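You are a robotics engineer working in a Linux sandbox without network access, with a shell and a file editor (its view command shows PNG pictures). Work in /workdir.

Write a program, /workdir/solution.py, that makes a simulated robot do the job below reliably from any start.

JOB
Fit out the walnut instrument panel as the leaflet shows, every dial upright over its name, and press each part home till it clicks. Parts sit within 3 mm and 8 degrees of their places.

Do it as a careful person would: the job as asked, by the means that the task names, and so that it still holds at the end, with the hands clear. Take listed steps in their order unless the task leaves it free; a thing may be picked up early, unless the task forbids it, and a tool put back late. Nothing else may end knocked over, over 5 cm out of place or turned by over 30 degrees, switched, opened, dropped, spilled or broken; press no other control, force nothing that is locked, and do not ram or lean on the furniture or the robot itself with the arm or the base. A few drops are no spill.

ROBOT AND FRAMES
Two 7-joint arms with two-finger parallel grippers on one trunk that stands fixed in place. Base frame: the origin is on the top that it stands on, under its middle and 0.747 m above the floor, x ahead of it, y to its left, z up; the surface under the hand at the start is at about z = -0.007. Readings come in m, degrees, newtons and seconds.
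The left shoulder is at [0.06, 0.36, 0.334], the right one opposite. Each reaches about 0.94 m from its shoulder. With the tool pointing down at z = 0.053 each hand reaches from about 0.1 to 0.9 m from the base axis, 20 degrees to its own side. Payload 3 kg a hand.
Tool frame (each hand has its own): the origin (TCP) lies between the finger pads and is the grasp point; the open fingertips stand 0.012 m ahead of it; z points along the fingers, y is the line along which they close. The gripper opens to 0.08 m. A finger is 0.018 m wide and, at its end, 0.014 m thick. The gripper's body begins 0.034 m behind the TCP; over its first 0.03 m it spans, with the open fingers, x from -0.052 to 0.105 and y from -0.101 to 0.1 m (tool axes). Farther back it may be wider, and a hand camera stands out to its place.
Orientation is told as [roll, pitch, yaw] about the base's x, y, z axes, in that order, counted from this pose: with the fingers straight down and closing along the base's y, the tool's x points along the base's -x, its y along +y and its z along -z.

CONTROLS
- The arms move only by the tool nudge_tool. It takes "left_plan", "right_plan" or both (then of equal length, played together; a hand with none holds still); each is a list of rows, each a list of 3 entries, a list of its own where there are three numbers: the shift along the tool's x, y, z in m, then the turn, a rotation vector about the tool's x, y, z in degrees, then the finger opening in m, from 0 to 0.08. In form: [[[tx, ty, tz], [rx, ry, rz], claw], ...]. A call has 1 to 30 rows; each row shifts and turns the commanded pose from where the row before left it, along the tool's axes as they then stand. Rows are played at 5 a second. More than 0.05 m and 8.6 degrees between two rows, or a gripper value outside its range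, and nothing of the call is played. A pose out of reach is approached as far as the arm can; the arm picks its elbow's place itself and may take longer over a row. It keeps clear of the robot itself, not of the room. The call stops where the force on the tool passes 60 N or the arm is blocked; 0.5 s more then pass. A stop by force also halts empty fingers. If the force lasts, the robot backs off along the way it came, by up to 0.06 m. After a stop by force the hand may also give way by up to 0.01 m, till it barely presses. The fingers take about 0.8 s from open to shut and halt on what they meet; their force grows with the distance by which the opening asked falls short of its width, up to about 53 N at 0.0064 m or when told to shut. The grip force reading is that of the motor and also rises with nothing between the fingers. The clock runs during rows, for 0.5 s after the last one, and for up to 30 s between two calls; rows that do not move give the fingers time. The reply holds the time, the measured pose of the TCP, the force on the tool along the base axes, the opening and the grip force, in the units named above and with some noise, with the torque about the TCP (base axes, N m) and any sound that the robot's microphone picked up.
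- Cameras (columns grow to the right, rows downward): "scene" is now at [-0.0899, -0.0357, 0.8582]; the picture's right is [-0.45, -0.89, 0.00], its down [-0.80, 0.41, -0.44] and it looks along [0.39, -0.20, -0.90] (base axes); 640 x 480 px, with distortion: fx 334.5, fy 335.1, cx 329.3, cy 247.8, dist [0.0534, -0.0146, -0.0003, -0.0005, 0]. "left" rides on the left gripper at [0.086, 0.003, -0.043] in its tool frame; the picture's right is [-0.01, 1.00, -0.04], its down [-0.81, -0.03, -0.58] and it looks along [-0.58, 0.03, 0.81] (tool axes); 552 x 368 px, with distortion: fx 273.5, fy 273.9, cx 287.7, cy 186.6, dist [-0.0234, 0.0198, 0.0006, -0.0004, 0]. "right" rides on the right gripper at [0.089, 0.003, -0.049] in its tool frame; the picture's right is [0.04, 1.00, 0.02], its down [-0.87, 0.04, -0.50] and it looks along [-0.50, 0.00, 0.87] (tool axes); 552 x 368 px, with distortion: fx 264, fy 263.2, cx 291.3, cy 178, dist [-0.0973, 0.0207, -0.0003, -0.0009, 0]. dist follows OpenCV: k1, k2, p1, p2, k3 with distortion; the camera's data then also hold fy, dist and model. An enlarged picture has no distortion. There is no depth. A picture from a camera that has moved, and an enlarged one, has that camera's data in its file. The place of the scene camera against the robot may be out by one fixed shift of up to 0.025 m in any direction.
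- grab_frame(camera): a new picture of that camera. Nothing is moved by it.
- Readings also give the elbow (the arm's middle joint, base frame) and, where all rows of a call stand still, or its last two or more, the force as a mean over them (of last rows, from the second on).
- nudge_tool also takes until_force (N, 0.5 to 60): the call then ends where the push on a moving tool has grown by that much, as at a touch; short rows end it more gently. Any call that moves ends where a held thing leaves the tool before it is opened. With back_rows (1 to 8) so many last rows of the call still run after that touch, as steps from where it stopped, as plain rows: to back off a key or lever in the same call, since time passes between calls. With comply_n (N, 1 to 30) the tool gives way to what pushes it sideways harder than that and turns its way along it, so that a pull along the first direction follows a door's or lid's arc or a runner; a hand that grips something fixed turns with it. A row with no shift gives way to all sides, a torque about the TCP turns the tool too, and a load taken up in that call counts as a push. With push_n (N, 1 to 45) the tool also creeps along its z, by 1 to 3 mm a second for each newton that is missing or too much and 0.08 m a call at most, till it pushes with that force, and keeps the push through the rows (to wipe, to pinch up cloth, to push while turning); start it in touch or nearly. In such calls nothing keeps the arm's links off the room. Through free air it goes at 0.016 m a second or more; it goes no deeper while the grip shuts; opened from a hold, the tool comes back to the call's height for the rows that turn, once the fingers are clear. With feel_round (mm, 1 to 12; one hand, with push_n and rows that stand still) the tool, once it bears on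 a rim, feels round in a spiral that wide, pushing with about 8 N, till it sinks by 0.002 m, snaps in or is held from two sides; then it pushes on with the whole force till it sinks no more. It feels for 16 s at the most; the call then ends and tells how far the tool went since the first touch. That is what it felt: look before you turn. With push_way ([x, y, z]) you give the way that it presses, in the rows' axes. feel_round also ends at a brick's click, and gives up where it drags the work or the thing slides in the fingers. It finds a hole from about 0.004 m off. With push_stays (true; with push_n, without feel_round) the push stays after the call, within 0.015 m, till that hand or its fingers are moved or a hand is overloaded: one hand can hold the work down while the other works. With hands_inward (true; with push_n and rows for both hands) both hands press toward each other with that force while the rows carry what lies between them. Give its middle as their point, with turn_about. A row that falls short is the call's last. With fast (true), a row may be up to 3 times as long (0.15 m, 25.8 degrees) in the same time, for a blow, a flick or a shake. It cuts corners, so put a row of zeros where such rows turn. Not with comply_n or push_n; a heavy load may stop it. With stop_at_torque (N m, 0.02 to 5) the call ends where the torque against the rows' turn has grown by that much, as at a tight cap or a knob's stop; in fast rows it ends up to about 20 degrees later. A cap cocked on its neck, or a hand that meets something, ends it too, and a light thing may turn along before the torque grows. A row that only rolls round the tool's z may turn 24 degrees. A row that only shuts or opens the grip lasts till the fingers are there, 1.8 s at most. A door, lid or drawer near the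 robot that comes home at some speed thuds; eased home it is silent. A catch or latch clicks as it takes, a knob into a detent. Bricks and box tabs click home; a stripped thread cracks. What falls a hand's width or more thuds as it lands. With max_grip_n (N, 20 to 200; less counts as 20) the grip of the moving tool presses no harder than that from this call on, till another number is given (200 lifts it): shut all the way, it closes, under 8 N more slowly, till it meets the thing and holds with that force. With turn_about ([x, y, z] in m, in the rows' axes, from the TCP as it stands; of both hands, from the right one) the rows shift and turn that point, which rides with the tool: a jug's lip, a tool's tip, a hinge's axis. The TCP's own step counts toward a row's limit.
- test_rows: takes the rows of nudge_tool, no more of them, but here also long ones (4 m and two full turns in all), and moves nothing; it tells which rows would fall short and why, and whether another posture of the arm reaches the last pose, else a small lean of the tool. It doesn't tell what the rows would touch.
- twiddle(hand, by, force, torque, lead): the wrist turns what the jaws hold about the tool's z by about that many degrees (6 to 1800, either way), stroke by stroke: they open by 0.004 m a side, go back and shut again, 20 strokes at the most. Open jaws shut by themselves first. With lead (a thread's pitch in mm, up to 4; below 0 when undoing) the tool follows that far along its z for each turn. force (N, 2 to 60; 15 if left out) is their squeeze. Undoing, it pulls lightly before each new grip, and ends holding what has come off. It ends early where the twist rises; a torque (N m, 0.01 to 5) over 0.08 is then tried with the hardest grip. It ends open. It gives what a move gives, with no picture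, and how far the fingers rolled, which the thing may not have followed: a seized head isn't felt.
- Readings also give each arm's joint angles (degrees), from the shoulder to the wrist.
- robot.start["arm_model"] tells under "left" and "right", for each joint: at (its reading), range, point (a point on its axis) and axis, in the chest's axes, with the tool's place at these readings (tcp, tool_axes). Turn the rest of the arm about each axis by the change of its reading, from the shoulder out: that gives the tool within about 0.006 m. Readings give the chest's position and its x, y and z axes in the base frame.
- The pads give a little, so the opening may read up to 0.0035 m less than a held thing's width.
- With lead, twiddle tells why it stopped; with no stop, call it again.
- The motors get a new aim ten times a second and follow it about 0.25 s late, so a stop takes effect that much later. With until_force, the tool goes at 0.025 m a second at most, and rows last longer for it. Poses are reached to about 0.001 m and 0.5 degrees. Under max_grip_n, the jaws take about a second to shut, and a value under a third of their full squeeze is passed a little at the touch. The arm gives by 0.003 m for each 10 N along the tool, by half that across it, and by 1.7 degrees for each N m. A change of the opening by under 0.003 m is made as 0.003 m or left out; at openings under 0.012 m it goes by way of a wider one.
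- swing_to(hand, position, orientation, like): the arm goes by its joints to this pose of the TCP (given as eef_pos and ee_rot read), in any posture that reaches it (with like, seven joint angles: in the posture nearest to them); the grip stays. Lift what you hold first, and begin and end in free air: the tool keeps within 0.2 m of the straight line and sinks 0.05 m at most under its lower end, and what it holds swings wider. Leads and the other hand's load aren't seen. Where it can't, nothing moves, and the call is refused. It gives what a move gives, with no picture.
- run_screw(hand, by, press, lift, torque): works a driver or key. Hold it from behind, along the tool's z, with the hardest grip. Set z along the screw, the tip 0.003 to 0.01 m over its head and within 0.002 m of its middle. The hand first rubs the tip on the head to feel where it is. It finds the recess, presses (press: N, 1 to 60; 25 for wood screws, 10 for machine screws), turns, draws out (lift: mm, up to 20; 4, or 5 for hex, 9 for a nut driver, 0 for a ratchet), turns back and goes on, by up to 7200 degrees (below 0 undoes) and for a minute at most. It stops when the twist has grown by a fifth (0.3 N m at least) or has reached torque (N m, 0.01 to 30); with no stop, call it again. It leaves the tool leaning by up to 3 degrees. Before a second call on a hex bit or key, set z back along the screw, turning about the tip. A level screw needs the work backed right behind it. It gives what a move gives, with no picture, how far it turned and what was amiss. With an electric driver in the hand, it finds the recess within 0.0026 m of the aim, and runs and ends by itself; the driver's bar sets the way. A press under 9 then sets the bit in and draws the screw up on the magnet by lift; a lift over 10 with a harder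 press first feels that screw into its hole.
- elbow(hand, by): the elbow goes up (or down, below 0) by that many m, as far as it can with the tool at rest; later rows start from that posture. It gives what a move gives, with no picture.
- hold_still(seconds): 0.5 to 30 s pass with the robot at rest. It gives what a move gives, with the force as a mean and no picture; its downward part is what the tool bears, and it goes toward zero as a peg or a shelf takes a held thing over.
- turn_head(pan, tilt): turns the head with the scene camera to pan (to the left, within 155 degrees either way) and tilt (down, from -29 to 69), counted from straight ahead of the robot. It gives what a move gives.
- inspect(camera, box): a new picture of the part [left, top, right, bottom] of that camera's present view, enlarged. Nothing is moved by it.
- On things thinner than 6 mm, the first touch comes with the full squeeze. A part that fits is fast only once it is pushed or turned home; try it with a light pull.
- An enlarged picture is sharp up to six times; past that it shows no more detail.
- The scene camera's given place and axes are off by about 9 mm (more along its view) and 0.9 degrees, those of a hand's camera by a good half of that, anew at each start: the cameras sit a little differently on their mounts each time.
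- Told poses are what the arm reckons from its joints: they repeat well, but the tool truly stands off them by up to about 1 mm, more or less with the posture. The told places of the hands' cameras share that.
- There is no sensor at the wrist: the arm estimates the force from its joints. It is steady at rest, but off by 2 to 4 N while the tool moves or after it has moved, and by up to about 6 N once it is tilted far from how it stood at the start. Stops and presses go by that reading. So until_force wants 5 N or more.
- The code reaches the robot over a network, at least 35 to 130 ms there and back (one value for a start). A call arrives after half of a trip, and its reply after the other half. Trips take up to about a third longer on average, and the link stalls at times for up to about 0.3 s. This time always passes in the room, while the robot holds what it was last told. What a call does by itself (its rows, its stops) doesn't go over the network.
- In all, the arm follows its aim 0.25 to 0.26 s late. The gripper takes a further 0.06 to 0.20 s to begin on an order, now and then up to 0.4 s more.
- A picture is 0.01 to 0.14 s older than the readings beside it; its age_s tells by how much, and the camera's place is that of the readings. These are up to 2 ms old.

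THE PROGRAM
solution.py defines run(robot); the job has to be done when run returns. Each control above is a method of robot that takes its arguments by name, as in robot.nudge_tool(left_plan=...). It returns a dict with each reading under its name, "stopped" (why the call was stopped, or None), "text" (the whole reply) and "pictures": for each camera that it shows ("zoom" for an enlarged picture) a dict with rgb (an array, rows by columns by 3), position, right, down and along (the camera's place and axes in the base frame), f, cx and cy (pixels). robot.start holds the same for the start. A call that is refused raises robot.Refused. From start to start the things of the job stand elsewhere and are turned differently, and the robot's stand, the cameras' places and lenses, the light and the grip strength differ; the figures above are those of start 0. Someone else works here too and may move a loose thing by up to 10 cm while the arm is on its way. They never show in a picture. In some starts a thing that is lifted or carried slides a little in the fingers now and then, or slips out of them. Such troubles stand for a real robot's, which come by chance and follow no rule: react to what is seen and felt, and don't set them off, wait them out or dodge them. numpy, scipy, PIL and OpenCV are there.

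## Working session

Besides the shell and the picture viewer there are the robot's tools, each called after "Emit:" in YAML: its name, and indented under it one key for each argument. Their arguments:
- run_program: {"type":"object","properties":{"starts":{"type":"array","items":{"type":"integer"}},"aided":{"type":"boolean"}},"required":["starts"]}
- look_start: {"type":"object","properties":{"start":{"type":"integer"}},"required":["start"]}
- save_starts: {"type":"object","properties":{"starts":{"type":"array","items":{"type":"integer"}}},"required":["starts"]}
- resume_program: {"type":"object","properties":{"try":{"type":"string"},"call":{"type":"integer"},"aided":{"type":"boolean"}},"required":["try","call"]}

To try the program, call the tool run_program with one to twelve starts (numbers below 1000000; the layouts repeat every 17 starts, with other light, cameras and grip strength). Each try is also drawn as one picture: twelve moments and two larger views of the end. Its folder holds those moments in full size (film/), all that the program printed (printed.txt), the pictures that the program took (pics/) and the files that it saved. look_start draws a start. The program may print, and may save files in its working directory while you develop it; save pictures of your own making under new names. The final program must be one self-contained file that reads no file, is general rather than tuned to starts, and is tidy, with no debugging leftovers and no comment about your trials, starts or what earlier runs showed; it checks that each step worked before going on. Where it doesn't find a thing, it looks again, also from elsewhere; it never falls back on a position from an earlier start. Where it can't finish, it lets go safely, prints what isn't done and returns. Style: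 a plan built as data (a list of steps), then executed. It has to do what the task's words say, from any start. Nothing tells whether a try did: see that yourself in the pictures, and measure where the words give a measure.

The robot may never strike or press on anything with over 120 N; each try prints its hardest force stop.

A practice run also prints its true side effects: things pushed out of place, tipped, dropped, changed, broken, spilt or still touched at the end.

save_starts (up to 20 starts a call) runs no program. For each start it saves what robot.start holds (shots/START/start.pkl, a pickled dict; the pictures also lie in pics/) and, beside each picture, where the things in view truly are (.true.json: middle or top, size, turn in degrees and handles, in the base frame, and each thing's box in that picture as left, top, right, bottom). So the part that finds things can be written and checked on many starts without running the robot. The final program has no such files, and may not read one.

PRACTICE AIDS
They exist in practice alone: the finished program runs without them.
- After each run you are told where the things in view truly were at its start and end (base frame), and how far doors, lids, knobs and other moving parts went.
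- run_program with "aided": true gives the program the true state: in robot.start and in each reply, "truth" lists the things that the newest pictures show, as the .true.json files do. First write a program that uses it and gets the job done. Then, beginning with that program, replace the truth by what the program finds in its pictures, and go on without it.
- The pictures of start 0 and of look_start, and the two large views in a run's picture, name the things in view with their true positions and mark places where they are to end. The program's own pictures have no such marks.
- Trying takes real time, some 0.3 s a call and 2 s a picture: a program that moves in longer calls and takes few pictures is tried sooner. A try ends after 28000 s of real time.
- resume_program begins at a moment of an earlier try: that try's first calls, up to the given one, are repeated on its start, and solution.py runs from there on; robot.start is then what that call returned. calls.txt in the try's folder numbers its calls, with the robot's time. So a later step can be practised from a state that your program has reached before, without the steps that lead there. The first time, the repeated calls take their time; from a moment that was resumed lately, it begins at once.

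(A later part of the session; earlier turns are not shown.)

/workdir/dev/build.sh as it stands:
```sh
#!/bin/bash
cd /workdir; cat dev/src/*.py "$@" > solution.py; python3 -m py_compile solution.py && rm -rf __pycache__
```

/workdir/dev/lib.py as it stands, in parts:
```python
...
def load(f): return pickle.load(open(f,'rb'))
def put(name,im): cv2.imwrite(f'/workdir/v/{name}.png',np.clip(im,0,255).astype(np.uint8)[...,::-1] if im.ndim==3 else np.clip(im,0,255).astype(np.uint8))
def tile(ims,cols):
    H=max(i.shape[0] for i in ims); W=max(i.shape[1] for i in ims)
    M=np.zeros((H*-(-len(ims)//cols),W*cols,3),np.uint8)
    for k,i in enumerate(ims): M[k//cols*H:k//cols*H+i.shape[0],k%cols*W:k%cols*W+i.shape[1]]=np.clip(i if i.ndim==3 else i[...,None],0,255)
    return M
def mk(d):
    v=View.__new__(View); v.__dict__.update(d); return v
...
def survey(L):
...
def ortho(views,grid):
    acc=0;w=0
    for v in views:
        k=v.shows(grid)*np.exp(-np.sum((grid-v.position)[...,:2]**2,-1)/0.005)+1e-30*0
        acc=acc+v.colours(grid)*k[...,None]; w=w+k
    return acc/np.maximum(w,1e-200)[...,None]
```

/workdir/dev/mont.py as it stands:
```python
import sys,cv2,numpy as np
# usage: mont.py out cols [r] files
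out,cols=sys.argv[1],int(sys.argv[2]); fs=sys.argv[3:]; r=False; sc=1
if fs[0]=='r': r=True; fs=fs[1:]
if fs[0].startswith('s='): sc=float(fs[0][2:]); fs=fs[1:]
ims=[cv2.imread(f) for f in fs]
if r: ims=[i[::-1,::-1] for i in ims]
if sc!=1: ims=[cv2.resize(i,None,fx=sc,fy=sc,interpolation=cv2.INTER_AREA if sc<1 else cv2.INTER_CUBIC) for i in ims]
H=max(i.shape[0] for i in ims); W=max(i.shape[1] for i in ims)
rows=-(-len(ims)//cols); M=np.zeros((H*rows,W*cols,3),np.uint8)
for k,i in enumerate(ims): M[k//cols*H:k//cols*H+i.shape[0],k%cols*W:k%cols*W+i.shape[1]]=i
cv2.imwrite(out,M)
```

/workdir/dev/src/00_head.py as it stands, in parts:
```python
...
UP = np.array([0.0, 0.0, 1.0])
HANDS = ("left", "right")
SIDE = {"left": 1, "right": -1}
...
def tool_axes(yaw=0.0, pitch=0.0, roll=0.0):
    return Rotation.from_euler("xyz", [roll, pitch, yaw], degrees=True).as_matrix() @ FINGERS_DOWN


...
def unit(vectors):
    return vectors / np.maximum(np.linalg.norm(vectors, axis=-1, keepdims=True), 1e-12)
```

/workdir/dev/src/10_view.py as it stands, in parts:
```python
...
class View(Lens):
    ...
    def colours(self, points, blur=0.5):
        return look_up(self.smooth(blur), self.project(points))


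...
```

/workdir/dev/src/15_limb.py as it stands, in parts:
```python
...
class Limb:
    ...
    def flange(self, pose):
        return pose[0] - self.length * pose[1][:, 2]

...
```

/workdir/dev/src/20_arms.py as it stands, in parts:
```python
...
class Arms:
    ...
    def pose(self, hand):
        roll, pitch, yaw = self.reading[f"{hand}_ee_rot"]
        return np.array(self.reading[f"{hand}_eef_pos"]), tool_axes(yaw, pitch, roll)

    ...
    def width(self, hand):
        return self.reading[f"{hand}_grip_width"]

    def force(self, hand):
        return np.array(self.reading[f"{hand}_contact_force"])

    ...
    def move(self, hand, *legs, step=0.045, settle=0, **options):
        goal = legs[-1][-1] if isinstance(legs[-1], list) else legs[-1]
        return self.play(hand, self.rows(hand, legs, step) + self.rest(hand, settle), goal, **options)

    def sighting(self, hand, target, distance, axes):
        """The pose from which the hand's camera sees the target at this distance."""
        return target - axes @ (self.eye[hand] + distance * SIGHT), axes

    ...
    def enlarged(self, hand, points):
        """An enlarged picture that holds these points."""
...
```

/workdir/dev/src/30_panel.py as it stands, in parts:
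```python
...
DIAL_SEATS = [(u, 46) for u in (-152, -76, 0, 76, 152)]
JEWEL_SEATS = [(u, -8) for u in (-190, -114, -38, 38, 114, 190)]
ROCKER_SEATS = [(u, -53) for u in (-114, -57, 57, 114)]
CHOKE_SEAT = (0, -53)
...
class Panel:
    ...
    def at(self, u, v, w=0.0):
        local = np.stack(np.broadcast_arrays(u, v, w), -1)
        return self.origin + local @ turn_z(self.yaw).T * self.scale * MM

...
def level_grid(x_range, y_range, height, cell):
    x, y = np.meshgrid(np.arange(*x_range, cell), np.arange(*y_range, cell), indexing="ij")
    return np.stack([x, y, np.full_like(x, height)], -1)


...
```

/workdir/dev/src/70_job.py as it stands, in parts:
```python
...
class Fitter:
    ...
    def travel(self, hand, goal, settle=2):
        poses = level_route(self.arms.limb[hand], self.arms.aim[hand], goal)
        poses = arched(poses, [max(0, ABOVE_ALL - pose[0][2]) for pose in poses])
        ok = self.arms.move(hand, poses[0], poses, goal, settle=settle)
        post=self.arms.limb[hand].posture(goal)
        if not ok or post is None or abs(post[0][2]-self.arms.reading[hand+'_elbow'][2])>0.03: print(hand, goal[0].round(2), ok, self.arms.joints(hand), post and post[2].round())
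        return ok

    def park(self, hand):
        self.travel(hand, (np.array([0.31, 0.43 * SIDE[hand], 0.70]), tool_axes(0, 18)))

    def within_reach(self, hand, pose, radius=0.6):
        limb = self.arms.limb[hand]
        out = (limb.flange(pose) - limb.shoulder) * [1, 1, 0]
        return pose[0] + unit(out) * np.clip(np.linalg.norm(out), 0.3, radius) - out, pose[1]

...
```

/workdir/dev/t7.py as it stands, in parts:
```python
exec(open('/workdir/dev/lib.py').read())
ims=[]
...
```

Emit:
run_program:
  starts: [2]
  aided: true

```text
start 2: the program ran to its end; ended at 319 s after 207 calls; force stops 1, the hardest at 60 N; side effects: none; picture: runs/017_start2/film.png
truly, at the start (base frame, m): cream choke pull middle [0.537, 0.379, 0.027], turned 19.0 degrees; fuel gauge middle [0.318, 0.433, 0.016], turned -60.0 degrees; oil gauge middle [0.204, 0.362, 0.02], turned -64.0 degrees; dash clock middle [0.216, 0.291, 0.023], turned -72.0 degrees; water gauge middle [0.463, 0.321, 0.018], turned -100.0 degrees; volt gauge middle [0.34, 0.331, 0.021], turned -87.0 degrees; green warning jewel middle [0.325, -0.323, 0.021], turned -152.0 degrees; red warning jewel middle [0.362, -0.327, 0.021], turned 54.0 degrees; blue warning jewel middle [0.367, -0.285, 0.021], turned 19.0 degrees; yellow warning jewel middle [0.33, -0.281, 0.021], turned -29.0 degrees; orange warning jewel middle [0.358, -0.368, 0.021], turned -35.0 degrees; green warning jewel middle [0.321, -0.364, 0.021], turned -143.0 degrees; black dash rocker middle [0.431, -0.242, 0.013], turned -91.0 degrees; red dash rocker middle [0.431, -0.293, 0.013], turned -107.0 degrees; black dash rocker middle [0.422, -0.362, 0.013], turned -61.0 degrees; black dash rocker middle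 [0.522, -0.253, 0.013], turned -118.0 degrees
truly, at the end (base frame, m): cream choke pull middle [0.255, 0.012, 0.064], turned 18.0 degrees; fuel gauge middle [0.318, 0.433, 0.016], turned -60.0 degrees; oil gauge middle [0.204, 0.362, 0.02], turned -64.0 degrees; dash clock middle [0.216, 0.291, 0.023], turned -72.0 degrees; water gauge middle [0.344, 0.087, 0.051], turned -99.0 degrees; volt gauge middle [0.34, 0.331, 0.021], turned -87.0 degrees; green warning jewel middle [0.325, -0.323, 0.021], turned -152.0 degrees; red warning jewel middle [0.362, -0.327, 0.021], turned 54.0 degrees; blue warning jewel middle [0.299, -0.021, 0.06], turned 17.0 degrees; yellow warning jewel middle [0.33, -0.281, 0.021], turned -29.0 degrees; orange warning jewel middle [0.358, -0.368, 0.021], turned -35.0 degrees; green warning jewel middle [0.321, -0.364, 0.021], turned -143.0 degrees; black dash rocker middle [0.257, -0.041, 0.059], turned -87.0 degrees; red dash rocker middle [0.431, -0.293, 0.013], turned -107.0 degrees; black dash rocker middle [0.422, -0.362, 0.013], turned -61.0 degrees; black dash rocker middle [0.522, -0.26, 0.013], turned -117.0 degrees
.  -1.7  1.1] w 0.0203 40.7 stopped in row 7 (right hand): the force on the tool changed by as muc {}
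34.6/4 34.6/11 34.6/14 34.5/20 34.5/23 34.5/31 34.1/32 22.1/1 21.3/0 19.7/0 18.2/0 18.0/3 17.9/10 17.9/14 17.8/20 17.1/22snap 17.1/28 17.1/33 17.0/38 17.0/41 16.6/47
end t 169.2 p [-0.7  0.4 16.6] F [ -8.9 -13.3  46.6] w 0.0203 41.1  {}
eased t 170.2 p [-0.7  0.4 16.6] F [-1.4 -0.9  2.9] w 0.0203 41.0  {}
open t 171.5 p [-0.2  0.5 15.4] F [ 0.5 -0.8  1.4] w 0.0403 0.2  {}
ferrule refined [-3.  -3.9 -0. ] 0.6666666666666666
at t 187.1 p [0.5 0.1 0.2] F [-1.5 -2.1  0.1] w 0.0398 0.1  {}
shut t 188.4 p [ 0.7 -0.4  0.3] F [-0.9 -1.7 -0.6] w 0.0195 41.3  {}
lift t 190.1 p [-0.2  0.8 79.9] F [-1.6 -1.3 -0.2] w 0.0195 41.1  {}
over t 210.6 p [-1.4  1.2 44.3] F [-1.5 -1.1  0.3] w 0.0195 41.5  {}
down t 212.6 p [ 0.1 -0.3 26.4] F [ 2.2 -2.3  0.9] w 0.0195 40.8  {}
24.9/2 22.9/0 21.3/1 20.0/1 18.5/2 16.9/1 15.8/1 14.0/1 13.9/5 13.9/8 13.9/13 13.8/20 13.7/32 13.3/35 12.9/33 12.6/29 11.7/30 11.6/35 11.5/38 11.5/44 11.5/46
end t 229.9 p [ 0.6 -1.4 11.5] F [-3.9  8.8 46.3] w 0.0192 41.5  {}
eased t 231.0 p [ 0.5 -1.4 11.7] F [ 0.5 -0.4 15.6] w 0.0192 40.8  {}
open t 232.7 p [ 0.4 -1.4 11.7] F [-1.1 -1.4  2. ] w 0.0403 0.0  {}
at t 247.7 p [-0.6  0.3  0.1] F [-1.9 -1.3  0.9] w 0.0403 0.1  {}
shut t 248.9 p [-0.6  0.3  0.2] F [-1.9 -1.2  1. ] w 0.019 40.6  {}
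lift t 250.7 p [-0.3  0.  79.9] F [-1.2  0.4 -1.4] w 0.019 41.4  {}
over t 270.9 p [-0.  -0.8 72.1] F [-0.7 -3.  -1.3] w 0.019 41.1  {}
down t 273.2 p [ 0.4 -0.8 53.5] F [-0.6 -2.8  0.8] w 0.019 40.5 stopped in row 8 (left hand): the force on the tool changed by as much {}
52.3/1 50.7/0 48.5/-0 47.3/-1 45.6/-1 44.5/-0 42.6/-0 41.6/0 40.1/1 38.2/1 37.0/0 35.5/1 33.6/1 32.4/1 30.8/1 29.8/0 28.1/2 26.3/0 25.4/0 25.3/6 25.2/9 25.2/12 25.2/18 25.1/21 25.1/27 25.0/30 23.3/32snap 23.1/35 22.9/39 22.5/42 22.5/49
end t 299.0 p [ 0.7 -1.4 22.5] F [-6.4 15.7 48.6] w 0.019 41.2  {}
eased t 300.0 p [ 0.6 -1.5 22.5] F [-0.6  3.8 11.9] w 0.019 41.3  {}
open t 301.4 p [ 0.6 -1.6 22.5] F [-0.9 -1.8 -0.3] w 0.04 0.1  {}
knob refined [ 1.1 -1.1  0. ] 1.0
at t 316.0 p [-1.3 -0.1 21.4] F [-0.1 -0.1  4.5] w 0.0442 0.0 stopped in row 4 (right hand): the force on the tool passed its limit  {'stops so far': '1, the hardest at 60 N'}
shut t 317.3 p [-1.4 -0.2 21.3] F [ 0.6 -0.1  1.9] w 0.0 31.5  {'stops so far': '1, the hardest at 60 N'}
lift t 318.8 p [ 0.6  0.1 80.5] F [ 1.6 -0.8 -0.1] w 0.0 31.6  {'stops so far': '1, the hardest at 60 N'}
```

```bash
cd /workdir && cut -c1-420 runs/017_start2/printed.txt | head -28; python3 dev/mont.py v/a.png 3 runs/017_start2/{gauge,jewel,rocker,ferrule}_[234].png runs/017_start2/pull_[34].png runs/017_start2/knob_1.png
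```

```text
gauge refined [ 0.1  3.4 -0. ] 0.2916666666666667
at t 15.1 p [ 1.1 -0.9 -0. ] F [-0.7 -0.8  1.1] w 0.0801 0.1  {}
shut t 16.8 p [ 0.8 -0.4 -0.1] F [-1.4 -0.9  0. ] w 0.0528 40.5  {}
lift t 18.8 p [ 0.6 -0.2 80.1] F [-2.  -0.4 -2.4] w 0.0528 40.3  {}
over t 39.1 p [ 0.1  0.2 67.6] F [-1.5 -0.6 -0.3] w 0.0528 40.8  {}
down t 42.3 p [ 0.5  1.2 25.4] F [-2.9  2.8 -0.5] w 0.0528 40.8  {}
25.0/0 22.8/1 21.0/2 19.2/2 18.5/2 16.9/0 14.9/-0 13.6/-0 12.5/1 12.5/4 12.4/6 12.4/12 12.2/14 12.0/18 11.6/19 11.5/27 11.5/35 11.5/37 11.5/47
end t 58.0 p [ 0.8  1.7 11.5] F [-14.5  18.5  47.4] w 0.0528 40.9  {}
eased t 59.0 p [ 0.8  1.6 11.5] F [-1.8  6.   5.4] w 0.0528 40.9  {}
open t 61.3 p [ 0.8  1.6 11.5] F [-1.9 -2.7 -1.3] w 0.078 0.1  {}
at t 75.6 p [ 0.2 -0.3  0.3] F [ 0.3 -1.5  0.3] w 0.0343 0.1  {}
shut t 76.9 p [ 0.1 -0.4  0.3] F [ 0.4 -1.4  0.3] w 0.0151 41.0  {}
lift t 78.7 p [-0.3 -0.5 80.2] F [ 0.6 -0.7  1.5] w 0.0151 41.3  {}
over t 95.7 p [ 1.1  0.8 48.7] F [1.7 0.2 1.7] w 0.0151 41.2  {}
down t 97.9 p [-0.   0.8 24.9] F [0.2 1.  1.5] w 0.0151 40.9  {}
23.0/1 21.8/2 20.0/1 18.9/2 17.4/2 15.6/0 14.4/2 13.7/4 13.7/8 13.7/14 13.7/18 13.6/25 13.6/27 13.6/34 13.6/37 13.6/43 13.6/47
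end t 112.0 p [ 0.4  0.8 13.6] F [ -7.9 -10.8  47.1] w 0.0148 40.7  {}
eased t 113.0 p [ 0.5  0.7 13.6] F [-0.8 -1.6 11.8] w 0.0148 41.4  {}
open t 115.1 p [ 0.4  0.7 13.5] F [1.1 0.6 1.3] w 0.0338 0.2  {}
at t 129.4 p [-0.4 -0.6  0.1] F [-0.7 -1.7  1.3] w 0.0398 0.1  {}
shut t 130.6 p [-0.3 -0.7  0.2] F [-0.6 -1.7  1.7] w 0.0203 41.2  {}
lift t 132.4 p [-1.1 -0.7 79.9] F [1.6 0.8 1.5] w 0.0203 40.7  {}
over t 149.3 p [-0.5  0.6 49.2] F [ 0.4 -0.7  1.3] w 0.0203 41.3  {}
down t 151.5 p [-0.3  0.7 34.6] F [ 1.  -1.7  1.1] w 0.0203 40.7 stopped in row 7 (right hand): the force on the tool changed by as muc {}
34.6/4 34.6/11 34.6/14 34.5/20 34.5/23 34.5/31 34.1/32 22.1/1 21.3/0 19.7/0 18.2/0 18.0/3 17.9/10 17.9/14 17.8/20 17.1/22snap 17.1/28 17.1/33 17.0/38 17.0/41 16.6/47
end t 169.2 p [-0.7  0.4 16.6] F [ -8.9 -13.3  46.6] w 0.0203 41.1  {}
eased t 170.2 p [-0.7  0.4 16.6] F [-1.4 -0.9  2.9] w 0.0203 41.0  {}
open t 171.5 p [-0.2  0.5 15.4] F [ 0.5 -0.8  1.4] w 0.0403 0.2  {}
```

View /workdir/v/a.png

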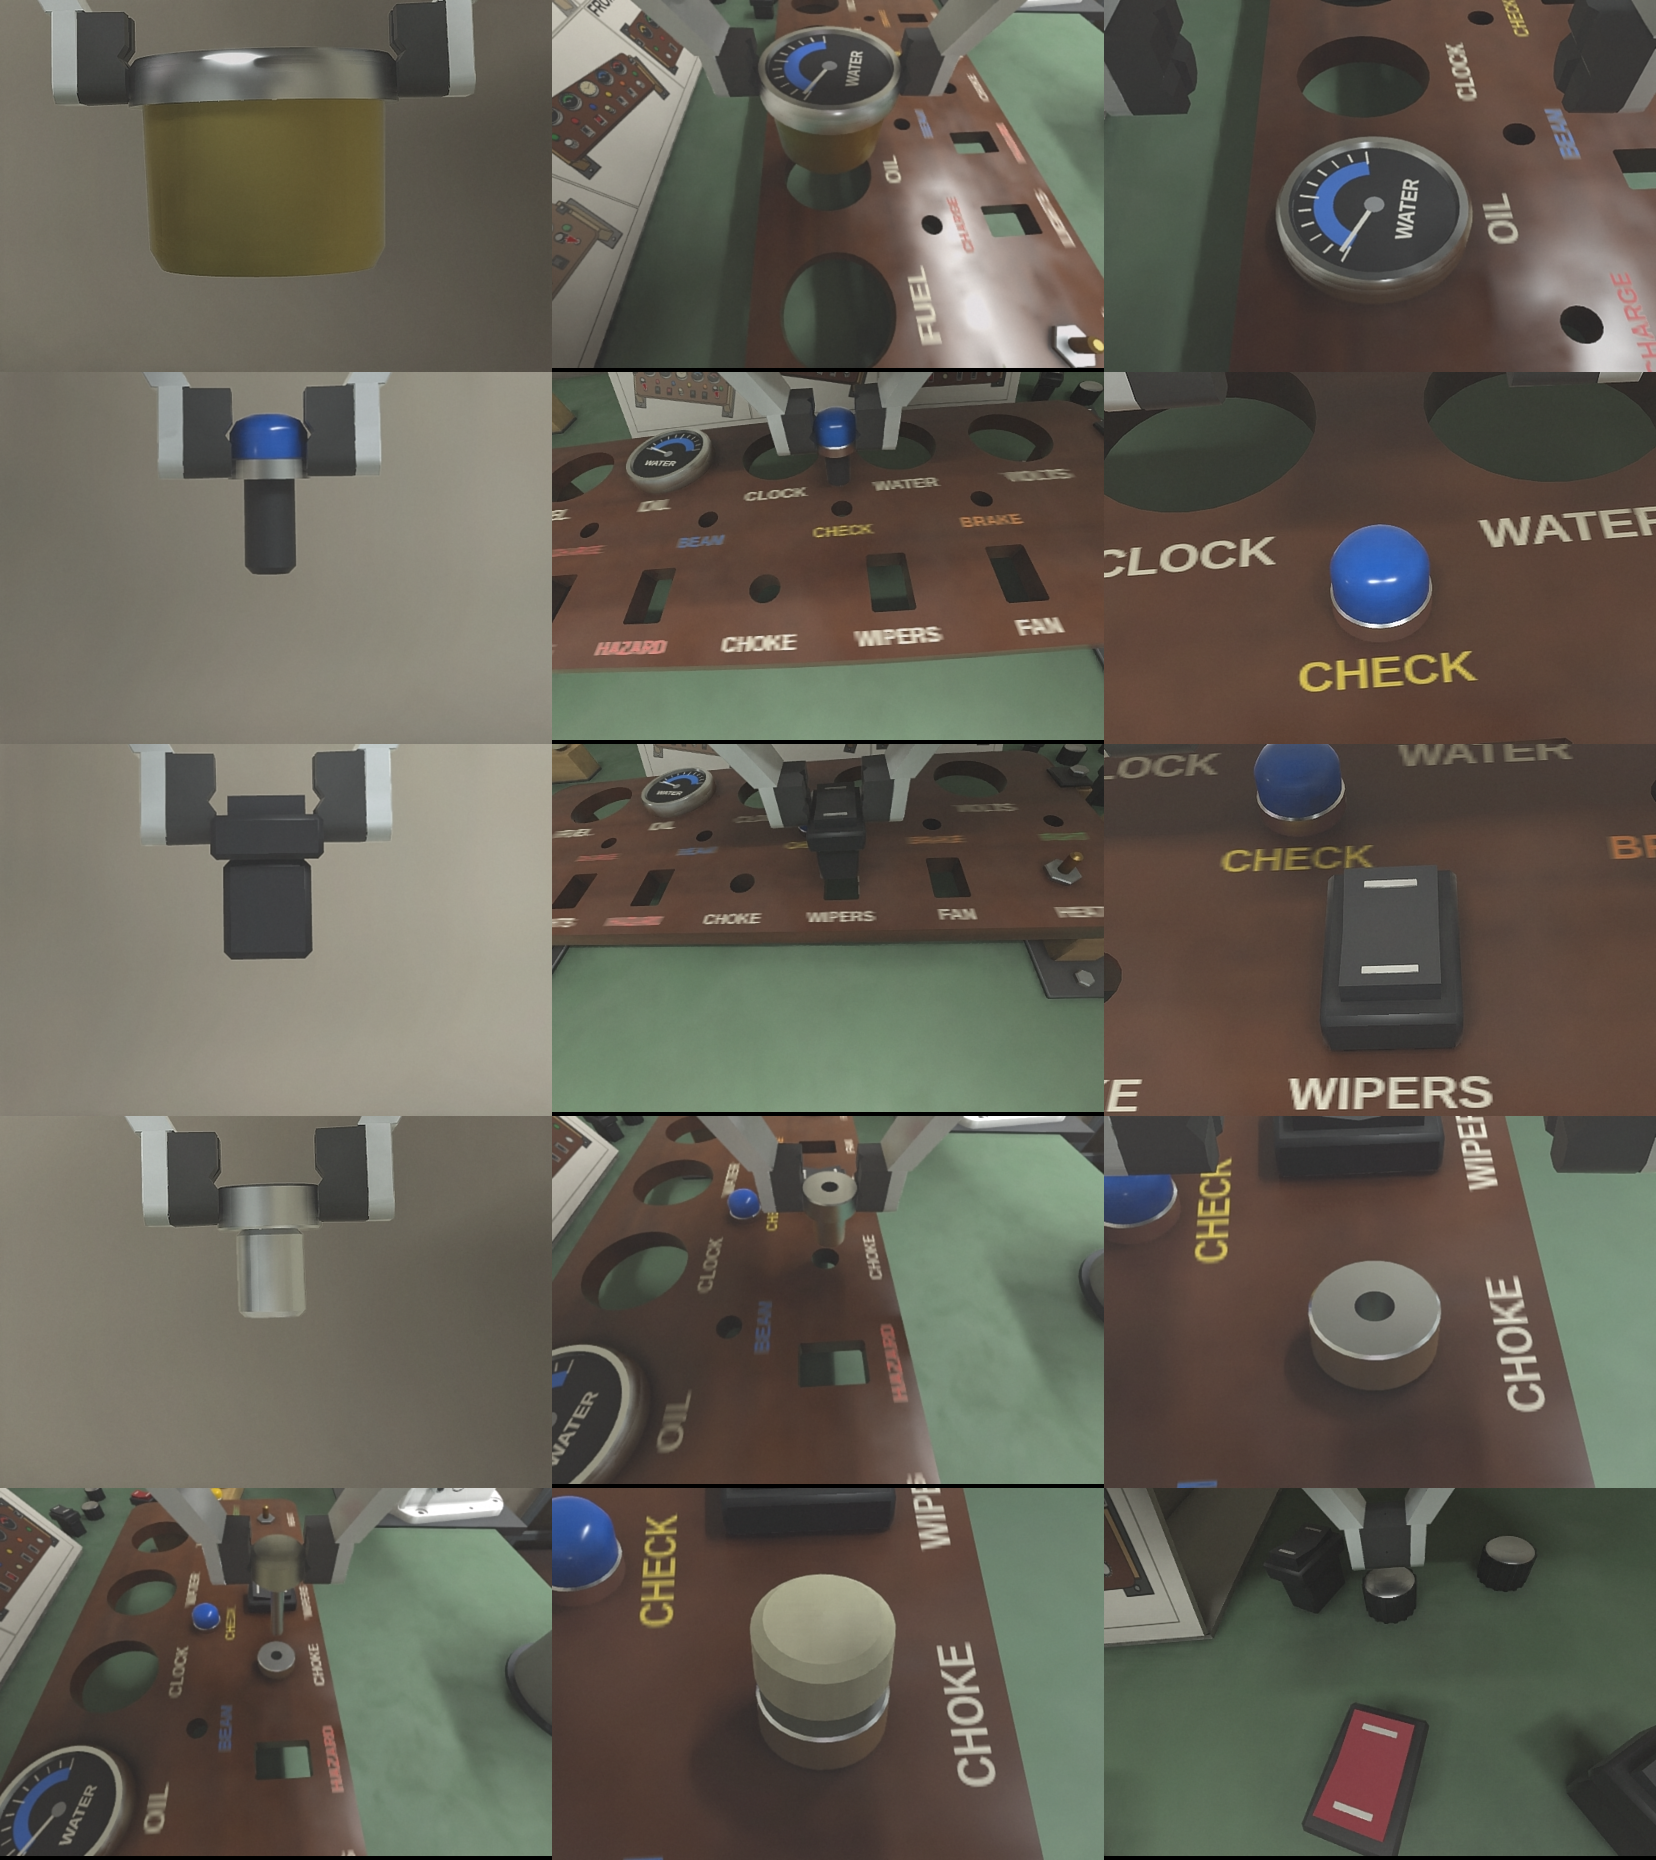

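```bash
cd /workdir
cat > dev/x5.py <<'E'
import pickle
def run(robot):
    st=pickle.load(open('/workdir/shots/2/start.pkl','rb')) if False else None
E
tail -12 runs/017_start2/calls.txt; python3 - <<'E'
import pickle,numpy as np
st=pickle.load(open('/workdir/shots/2/start.pkl','rb'))
print(st.keys())
def cl(o):
    if isinstance(o,dict): return {k:cl(v) for k,v in o.items() if k not in('rgb','text','truth','scene')}
    if isinstance(o,np.ndarray): return o.tolist()
    return o
open('/workdir/dev/st2.py','w').write('ST='+repr(cl(st))+'''
for _h in HANDS: ST['pictures'][_h]['rgb']=np.zeros((368,552,3)); ST['pictures'][_h]['position']=np.array(ST['pictures'][_h]['position'])
class Wrap:
    def __init__(s,r): s.r=r; s.start=ST; s.Refused=r.Refused
    def __getattr__(s,k): return getattr(s.r,k)
''')
E
cat > dev/x5.py <<'E'
def run(robot):
    f=Fitter(Wrap(robot)); A=f.arms; A.reading=robot.start; A.aim={h:A.pose(h) for h in HANDS}
    print([k for k in robot.start if not k.startswith(('left','right'))])
    P=Panel(np.array([0.304,0.0144,0.0633]),-87.3188,0.9322); s=P.scale
    A.mount={'left': np.array([ 0.0036,  0.0044, -0.0021, -0.0025, -0.0036,  0.0014]), 'right': np.array([-0.0017, -0.0023, -0.006 , -0.0031,  0.0037,  0.0032])}
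    cube=np.array(list(itertools.product((-1,1),repeat=3)))
    for name,h,seat,top,yaw,op in (('panel','right',(76,-8),0,0,0),('jewel','right',JEWEL_SEATS[3],14,0,0),('rocker','right',ROCKER_SEATS[2],13,0,0),
          ('panel','left',(-76,-8),0,-90,0),('gauge','left',DIAL_SEATS[1],10,-90,0.038),('pull','left',CHOKE_SEAT,26,-90,0)):
        if (name,h)==('panel','left'): f.park('right')
        A.opening[h]=op; ax=tool_axes(yaw); ref=P.at(*seat)
        f.travel(h,(P.at(*seat,top+15)+0.012*UP,ax)); A.move(h,(P.at(*seat,top+4)+0.012*UP,ax),step=0.01)
        log=[]
        for k in range(25):
            A.reading=r=robot.nudge_tool(**{h+'_plan':[[[0,0,0.0015],[0,0,0],op]]})
            log.append('%.1f/%.0f%s'%((A.pose(h)[0]-ref)[2]*1000-12,A.force(h)[2],r.get('heard','')))
            if A.force(h)[2]>(12 if name=='panel' else 52) or r['stopped']: break
        print(name,h,' '.join(log),A.force(h),A.width(h))
        A.reading=robot.nudge_tool(**{h+'_plan':[[[0,0,-0.02],[0,0,0],op]]*3}); A.aim[h]=A.pose(h)
E
dev/build.sh dev/st2.py dev/x5.py
```

```text
196 299.0 s nudge_tool
197 300.0 s nudge_tool
198 301.4 s nudge_tool
199 303.3 s nudge_tool
200 303.4 s inspect
201 309.1 s nudge_tool
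202 314.5 s nudge_tool
203 314.6 s inspect
204 316.0 s nudge_tool
205 317.3 s nudge_tool
206 317.4 s grab_frame
207 318.8 s nudge_tool
dict_keys(['stopped', 'text', 'time', 'left_eef_pos', 'left_ee_rot', 'left_contact_force', 'left_wrist_torque', 'left_grip_width', 'left_grip_force', 'left_joint angles', 'left_elbow', 'right_eef_pos', 'right_ee_rot', 'right_contact_force', 'right_wrist_torque', 'right_grip_width', 'right_grip_force', 'right_joint angles', 'right_elbow', 'chest position', 'chest axes', 'pictures', 'arm_model'])
```

Emit:
resume_program:
  try: "017_start2"
  call: 207
  aided: true

```text
start 2: the program ran to its end; ended at 426 s after 86 calls; force stops 2, the hardest at 62 N; side effects: none; picture: runs/018_start2/film.png
truly, at the start (base frame, m): cream choke pull middle [0.537, 0.379, 0.027], turned 19.0 degrees; fuel gauge middle [0.318, 0.433, 0.016], turned -60.0 degrees; oil gauge middle [0.204, 0.362, 0.02], turned -64.0 degrees; dash clock middle [0.216, 0.291, 0.023], turned -72.0 degrees; water gauge middle [0.463, 0.321, 0.018], turned -100.0 degrees; volt gauge middle [0.34, 0.331, 0.021], turned -87.0 degrees; green warning jewel middle [0.325, -0.323, 0.021], turned -152.0 degrees; red warning jewel middle [0.362, -0.327, 0.021], turned 54.0 degrees; blue warning jewel middle [0.367, -0.285, 0.021], turned 19.0 degrees; yellow warning jewel middle [0.33, -0.281, 0.021], turned -29.0 degrees; orange warning jewel middle [0.358, -0.368, 0.021], turned -35.0 degrees; green warning jewel middle [0.321, -0.364, 0.021], turned -143.0 degrees; black dash rocker middle [0.431, -0.242, 0.013], turned -91.0 degrees; red dash rocker middle [0.431, -0.293, 0.013], turned -107.0 degrees; black dash rocker middle [0.422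, -0.362, 0.013], turned -61.0 degrees; black dash rocker middle [0.522, -0.253, 0.013], turned -118.0 degrees
truly, at the end (base frame, m): cream choke pull middle [0.255, 0.012, 0.064], turned 18.0 degrees; fuel gauge middle [0.318, 0.433, 0.016], turned -60.0 degrees; oil gauge middle [0.204, 0.362, 0.02], turned -64.0 degrees; dash clock middle [0.216, 0.291, 0.023], turned -72.0 degrees; water gauge middle [0.344, 0.087, 0.051], turned -99.0 degrees; volt gauge middle [0.34, 0.331, 0.021], turned -87.0 degrees; green warning jewel middle [0.325, -0.323, 0.021], turned -152.0 degrees; red warning jewel middle [0.362, -0.327, 0.021], turned 54.0 degrees; blue warning jewel middle [0.299, -0.021, 0.06], turned 17.0 degrees; yellow warning jewel middle [0.33, -0.281, 0.021], turned -29.0 degrees; orange warning jewel middle [0.358, -0.368, 0.021], turned -35.0 degrees; green warning jewel middle [0.321, -0.364, 0.021], turned -143.0 degrees; black dash rocker middle [0.257, -0.041, 0.059], turned -87.0 degrees; red dash rocker middle [0.431, -0.293, 0.013], turned -107.0 degrees; black dash rocker middle [0.422, -0.362, 0.013], turned -61.0 degrees; black dash rocker middle [0.522, -0.26, 0.013], turned -117.0 degrees
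['stopped', 'text', 'time', 'chest position', 'chest axes', 'stops so far', 'truth', 'pictures', 'arm_model']
panel right 2.1/1 1.0/1 -0.3/3 -0.3/7 -0.3/10 -0.3/16 [-2.3 -4.7 16.5] 0.0
jewel right 15.8/2 14.1/1 13.1/3 12.7/6 12.7/11 12.7/14 12.6/20 12.6/23 12.6/28 12.6/31 12.6/37 12.6/40 12.3/45 12.3/48 12.3/54 [-10.1 -14.5  53.8] 0.0
rocker right 14.6/2 13.0/2 11.9/4 11.8/7 11.8/10 11.7/16 11.7/20 11.6/23 11.6/29 11.5/33 11.5/39 11.5/42 11.4/49 11.4/52 11.8/21 [-4.3 -4.3 20.8] 0.0
panel left 2.4/1 1.1/-0 -0.2/-0 -0.4/8 -0.4/12 [-3.5  2.6 12.5] 0.0
gauge left 11.3/0 9.5/-0 8.9/0 8.8/7 8.8/12 8.8/19 8.8/23 8.8/31 8.8/35 8.8/42 8.8/46 8.7/53 [-12.4  11.2  53.4] 0.0377
pull left 26.7/2 25.1/0 23.3/0 22.8/5 22.8/7 22.8/14 22.8/17 22.8/24 22.9/27 22.9/33 22.9/37 22.9/43 22.9/47 22.9/54 [-10.1  15.   53.8] 0.0
```

```bash
cd /workdir && rm dev/st2.py
python3 - <<'E'
exec(open('/workdir/dev/lib.py').read())
ims=[]
for L in range(17):
    d=survey(L); P=d['panel']
    g=level_grid((-0.05,0.85),(P.origin[1]-0.85,P.origin[1]+0.85),P.table,0.0027)
    im=ortho(sum(d['wide'].values(),[]),g)[::-1,::-1].copy()
    im=im*(110/np.median(im[im.sum(-1)>0]))
    cv2.putText(im,str(L),(5,25),0,0.9,(255,255,0),2); ims.append(im)
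put('a',tile(ims,3))
E
```

```text
(no output)
```

View /workdir/v/a.png

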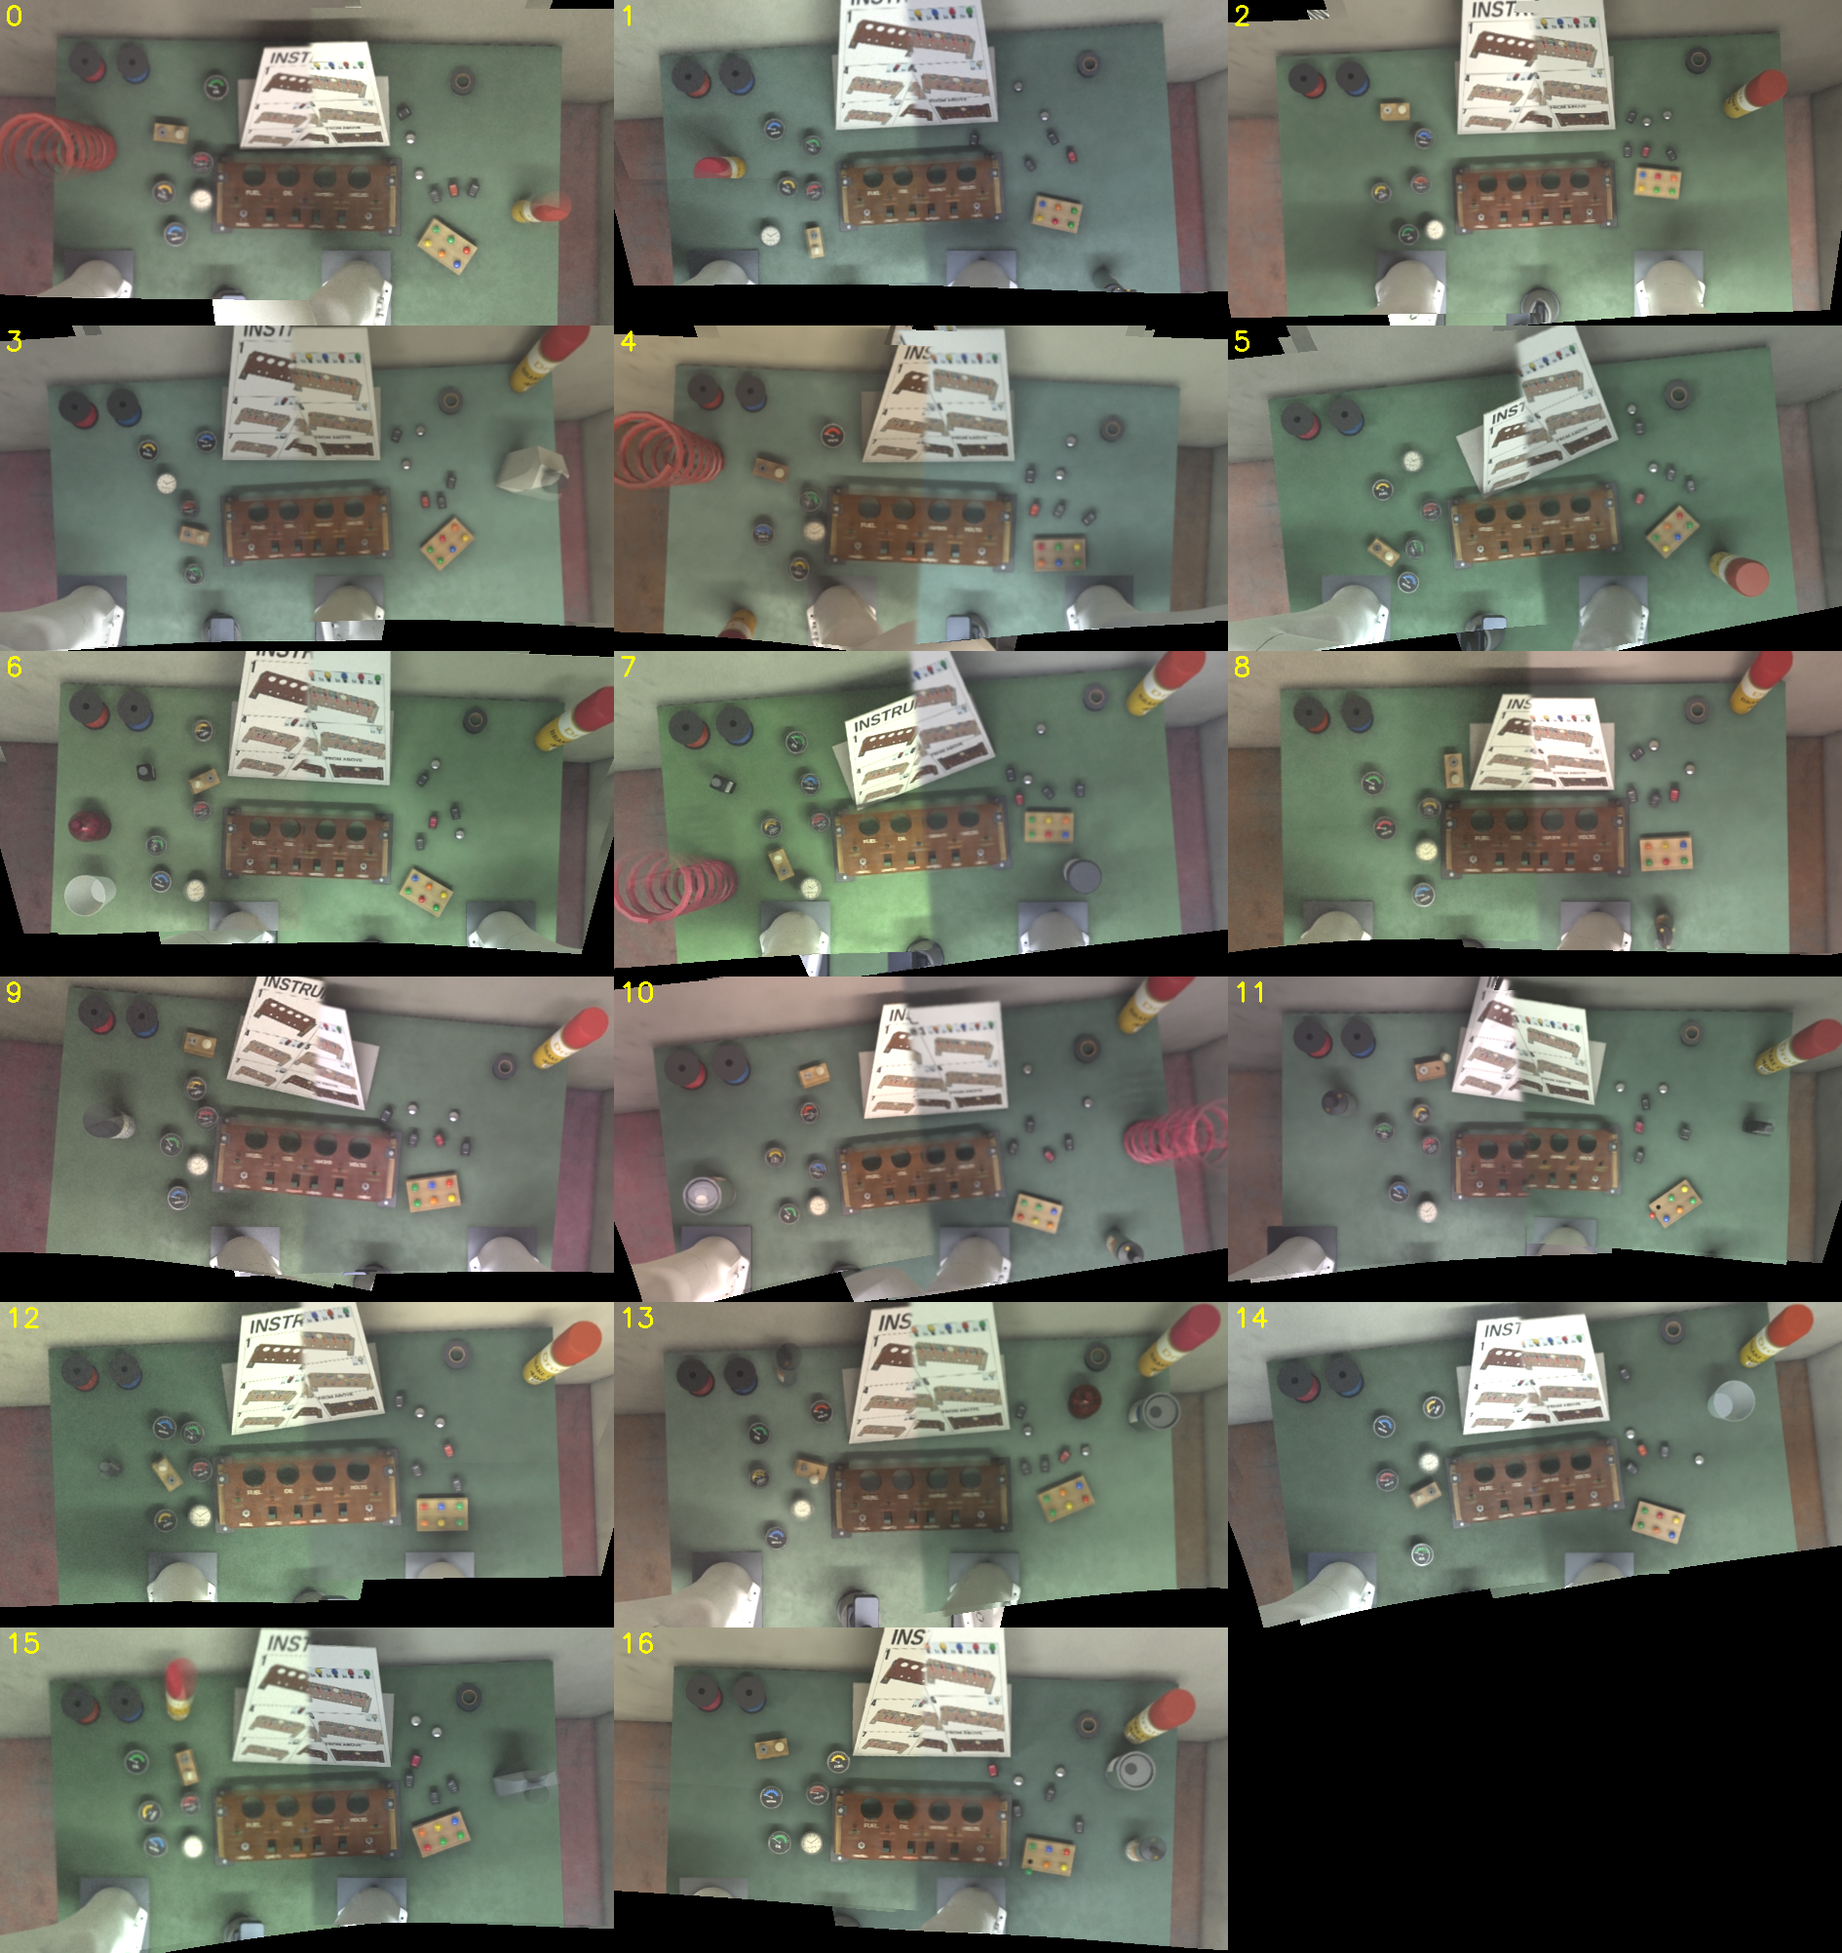

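```bash
cd /workdir && cat > dev/x6.py <<'E'
import pickle
def run(robot):
    f=Fitter(robot); A=f.arms
    P=Panel(np.array([0.304,0.0144,0.0633]),-87.3188,0.9322); s=P.scale
    A.mount={'left': np.array([ 0.0036,  0.0044, -0.0021, -0.0025, -0.0036,  0.0014]), 'right': np.array([-0.0017, -0.0023, -0.006 , -0.0031,  0.0037,  0.0032])}
    out={}
    cube=np.array(list(itertools.product((-1,1),(-1,1),(0,))))
    for h in ('left','right'): f.park(h)
    J=[('left',[('fuel',(0.318,0.433,0.035),.034),('oil',(0.204,0.362,0.042),.034),('clock',(0.216,0.291,0.049),.034),('volts',(0.34,0.331,0.046),.034),('water',(0.463,0.321,0.038),.034),('pull',(0.537,0.379,0.049),.02),('ferrule',(0.536,0.416,0.043),.02),('sp0',P.at(-174,-53,8),.02),('end0',P.at(-225,0,0),.1)]),
       ('right',[('rocker',(0.431,-0.242,0.028),.025),('red',(0.431,-0.293,0.028),.025),('knob',(0.5105,-0.296,0.014),.02),('jewel',(0.367,-0.285,0.036),.02),('sp1',P.at(174,-53,8),.02),('end1',P.at(225,0,0),.1)])]
    for h,js in J:
        for name,T,r in js:
            T=np.array(T); out[name]=[T]
            for yaw,pitch,dist in ((0,30,0.2),(-60*SIDE[h],-5,0.2)):
                A.move(h,f.within_reach(h,A.sighting(h,T,dist,tool_axes(yaw,pitch)),0.7) if np.hypot(T[0]-.06,abs(T[1])-.36)>0.3 else (lambda p:(p[0]+unit((A.limb[h].flange(p)-A.limb[h].shoulder)*[1,1,0])*0.04,p[1]))(f.within_reach(h,A.sighting(h,T,dist+0.05,tool_axes(yaw/2,pitch/2+25)),0.7)),settle=2)
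                out[name].append(A.enlarged(h,T+cube*r).__dict__)
        f.park(h)
    pickle.dump(out,open('views.pkl','wb'))
E
dev/build.sh dev/x6.py
```

```text
(no output)
```

Emit:
run_program:
  starts: [2]
  aided: true

```text
start 2: the program ran to its end; ended at 103 s after 64 calls; force stops 0; side effects: none; picture: runs/019_start2/film.png
truly, at the start (base frame, m): cream choke pull middle [0.537, 0.379, 0.027], turned 19.0 degrees; fuel gauge middle [0.318, 0.433, 0.016], turned -60.0 degrees; oil gauge middle [0.204, 0.362, 0.02], turned -64.0 degrees; dash clock middle [0.216, 0.291, 0.023], turned -72.0 degrees; water gauge middle [0.463, 0.321, 0.018], turned -100.0 degrees; volt gauge middle [0.34, 0.331, 0.021], turned -87.0 degrees; green warning jewel middle [0.325, -0.323, 0.021], turned -152.0 degrees; red warning jewel middle [0.362, -0.327, 0.021], turned 54.0 degrees; blue warning jewel middle [0.367, -0.285, 0.021], turned 19.0 degrees; yellow warning jewel middle [0.33, -0.281, 0.021], turned -29.0 degrees; orange warning jewel middle [0.358, -0.368, 0.021], turned -35.0 degrees; green warning jewel middle [0.321, -0.364, 0.021], turned -143.0 degrees; black dash rocker middle [0.431, -0.242, 0.013], turned -91.0 degrees; red dash rocker middle [0.431, -0.293, 0.013], turned -107.0 degrees; black dash rocker middle [0.422, -0.362, 0.013], turned -61.0 degrees; black dash rocker middle [0.522, -0.253, 0.013], turned -118.0 degrees
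truly, at the end (base frame, m): cream choke pull middle [0.537, 0.379, 0.027], turned 19.0 degrees; fuel gauge middle [0.318, 0.433, 0.016], turned -60.0 degrees; oil gauge middle [0.204, 0.362, 0.02], turned -64.0 degrees; dash clock middle [0.216, 0.291, 0.023], turned -72.0 degrees; water gauge middle [0.463, 0.321, 0.018], turned -100.0 degrees; volt gauge middle [0.34, 0.331, 0.021], turned -87.0 degrees; green warning jewel middle [0.325, -0.323, 0.021], turned -152.0 degrees; red warning jewel middle [0.362, -0.327, 0.021], turned 54.0 degrees; blue warning jewel middle [0.367, -0.285, 0.021], turned 19.0 degrees; yellow warning jewel middle [0.33, -0.281, 0.021], turned -29.0 degrees; orange warning jewel middle [0.358, -0.368, 0.021], turned -35.0 degrees; green warning jewel middle [0.321, -0.364, 0.021], turned -143.0 degrees; black dash rocker middle [0.431, -0.242, 0.013], turned -91.0 degrees; red dash rocker middle [0.431, -0.293, 0.013], turned -107.0 degrees; black dash rocker middle [0.422, -0.362, 0.013], turned -61.0 degrees; black dash rocker middle [0.522, -0.253, 0.013], turned -118.0 degrees
```

```bash
cd /workdir && python3 - <<'E'
exec(open('/workdir/dev/lib.py').read())
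d=load('runs/019_start2/views.pkl'); s=0.9322
ims=[]
for n,yaw in (('fuel',-60),('oil',-64),('clock',-72),('volts',-87),('water',-100),('rocker',-91)):
    T=d[n][0]-[0,0,0.0015 if n!='rocker' else 0]; v=mk(d[n][1])
    x,y=np.meshgrid(np.arange(-32,32,0.125),-np.arange(-32,32,0.125))
    g=Panel(T,yaw,s).at(x,y)
    im=v.colours(g).astype(np.uint8).copy()
    ims.append(im)
put('a',tile(ims,3))
put('b',tile([mk(d[n][k]).rgb[::-1,::-1] for n in ('end0','end1','sp1') for k in (1,2)],2))
E
```

```text
(no output)
```

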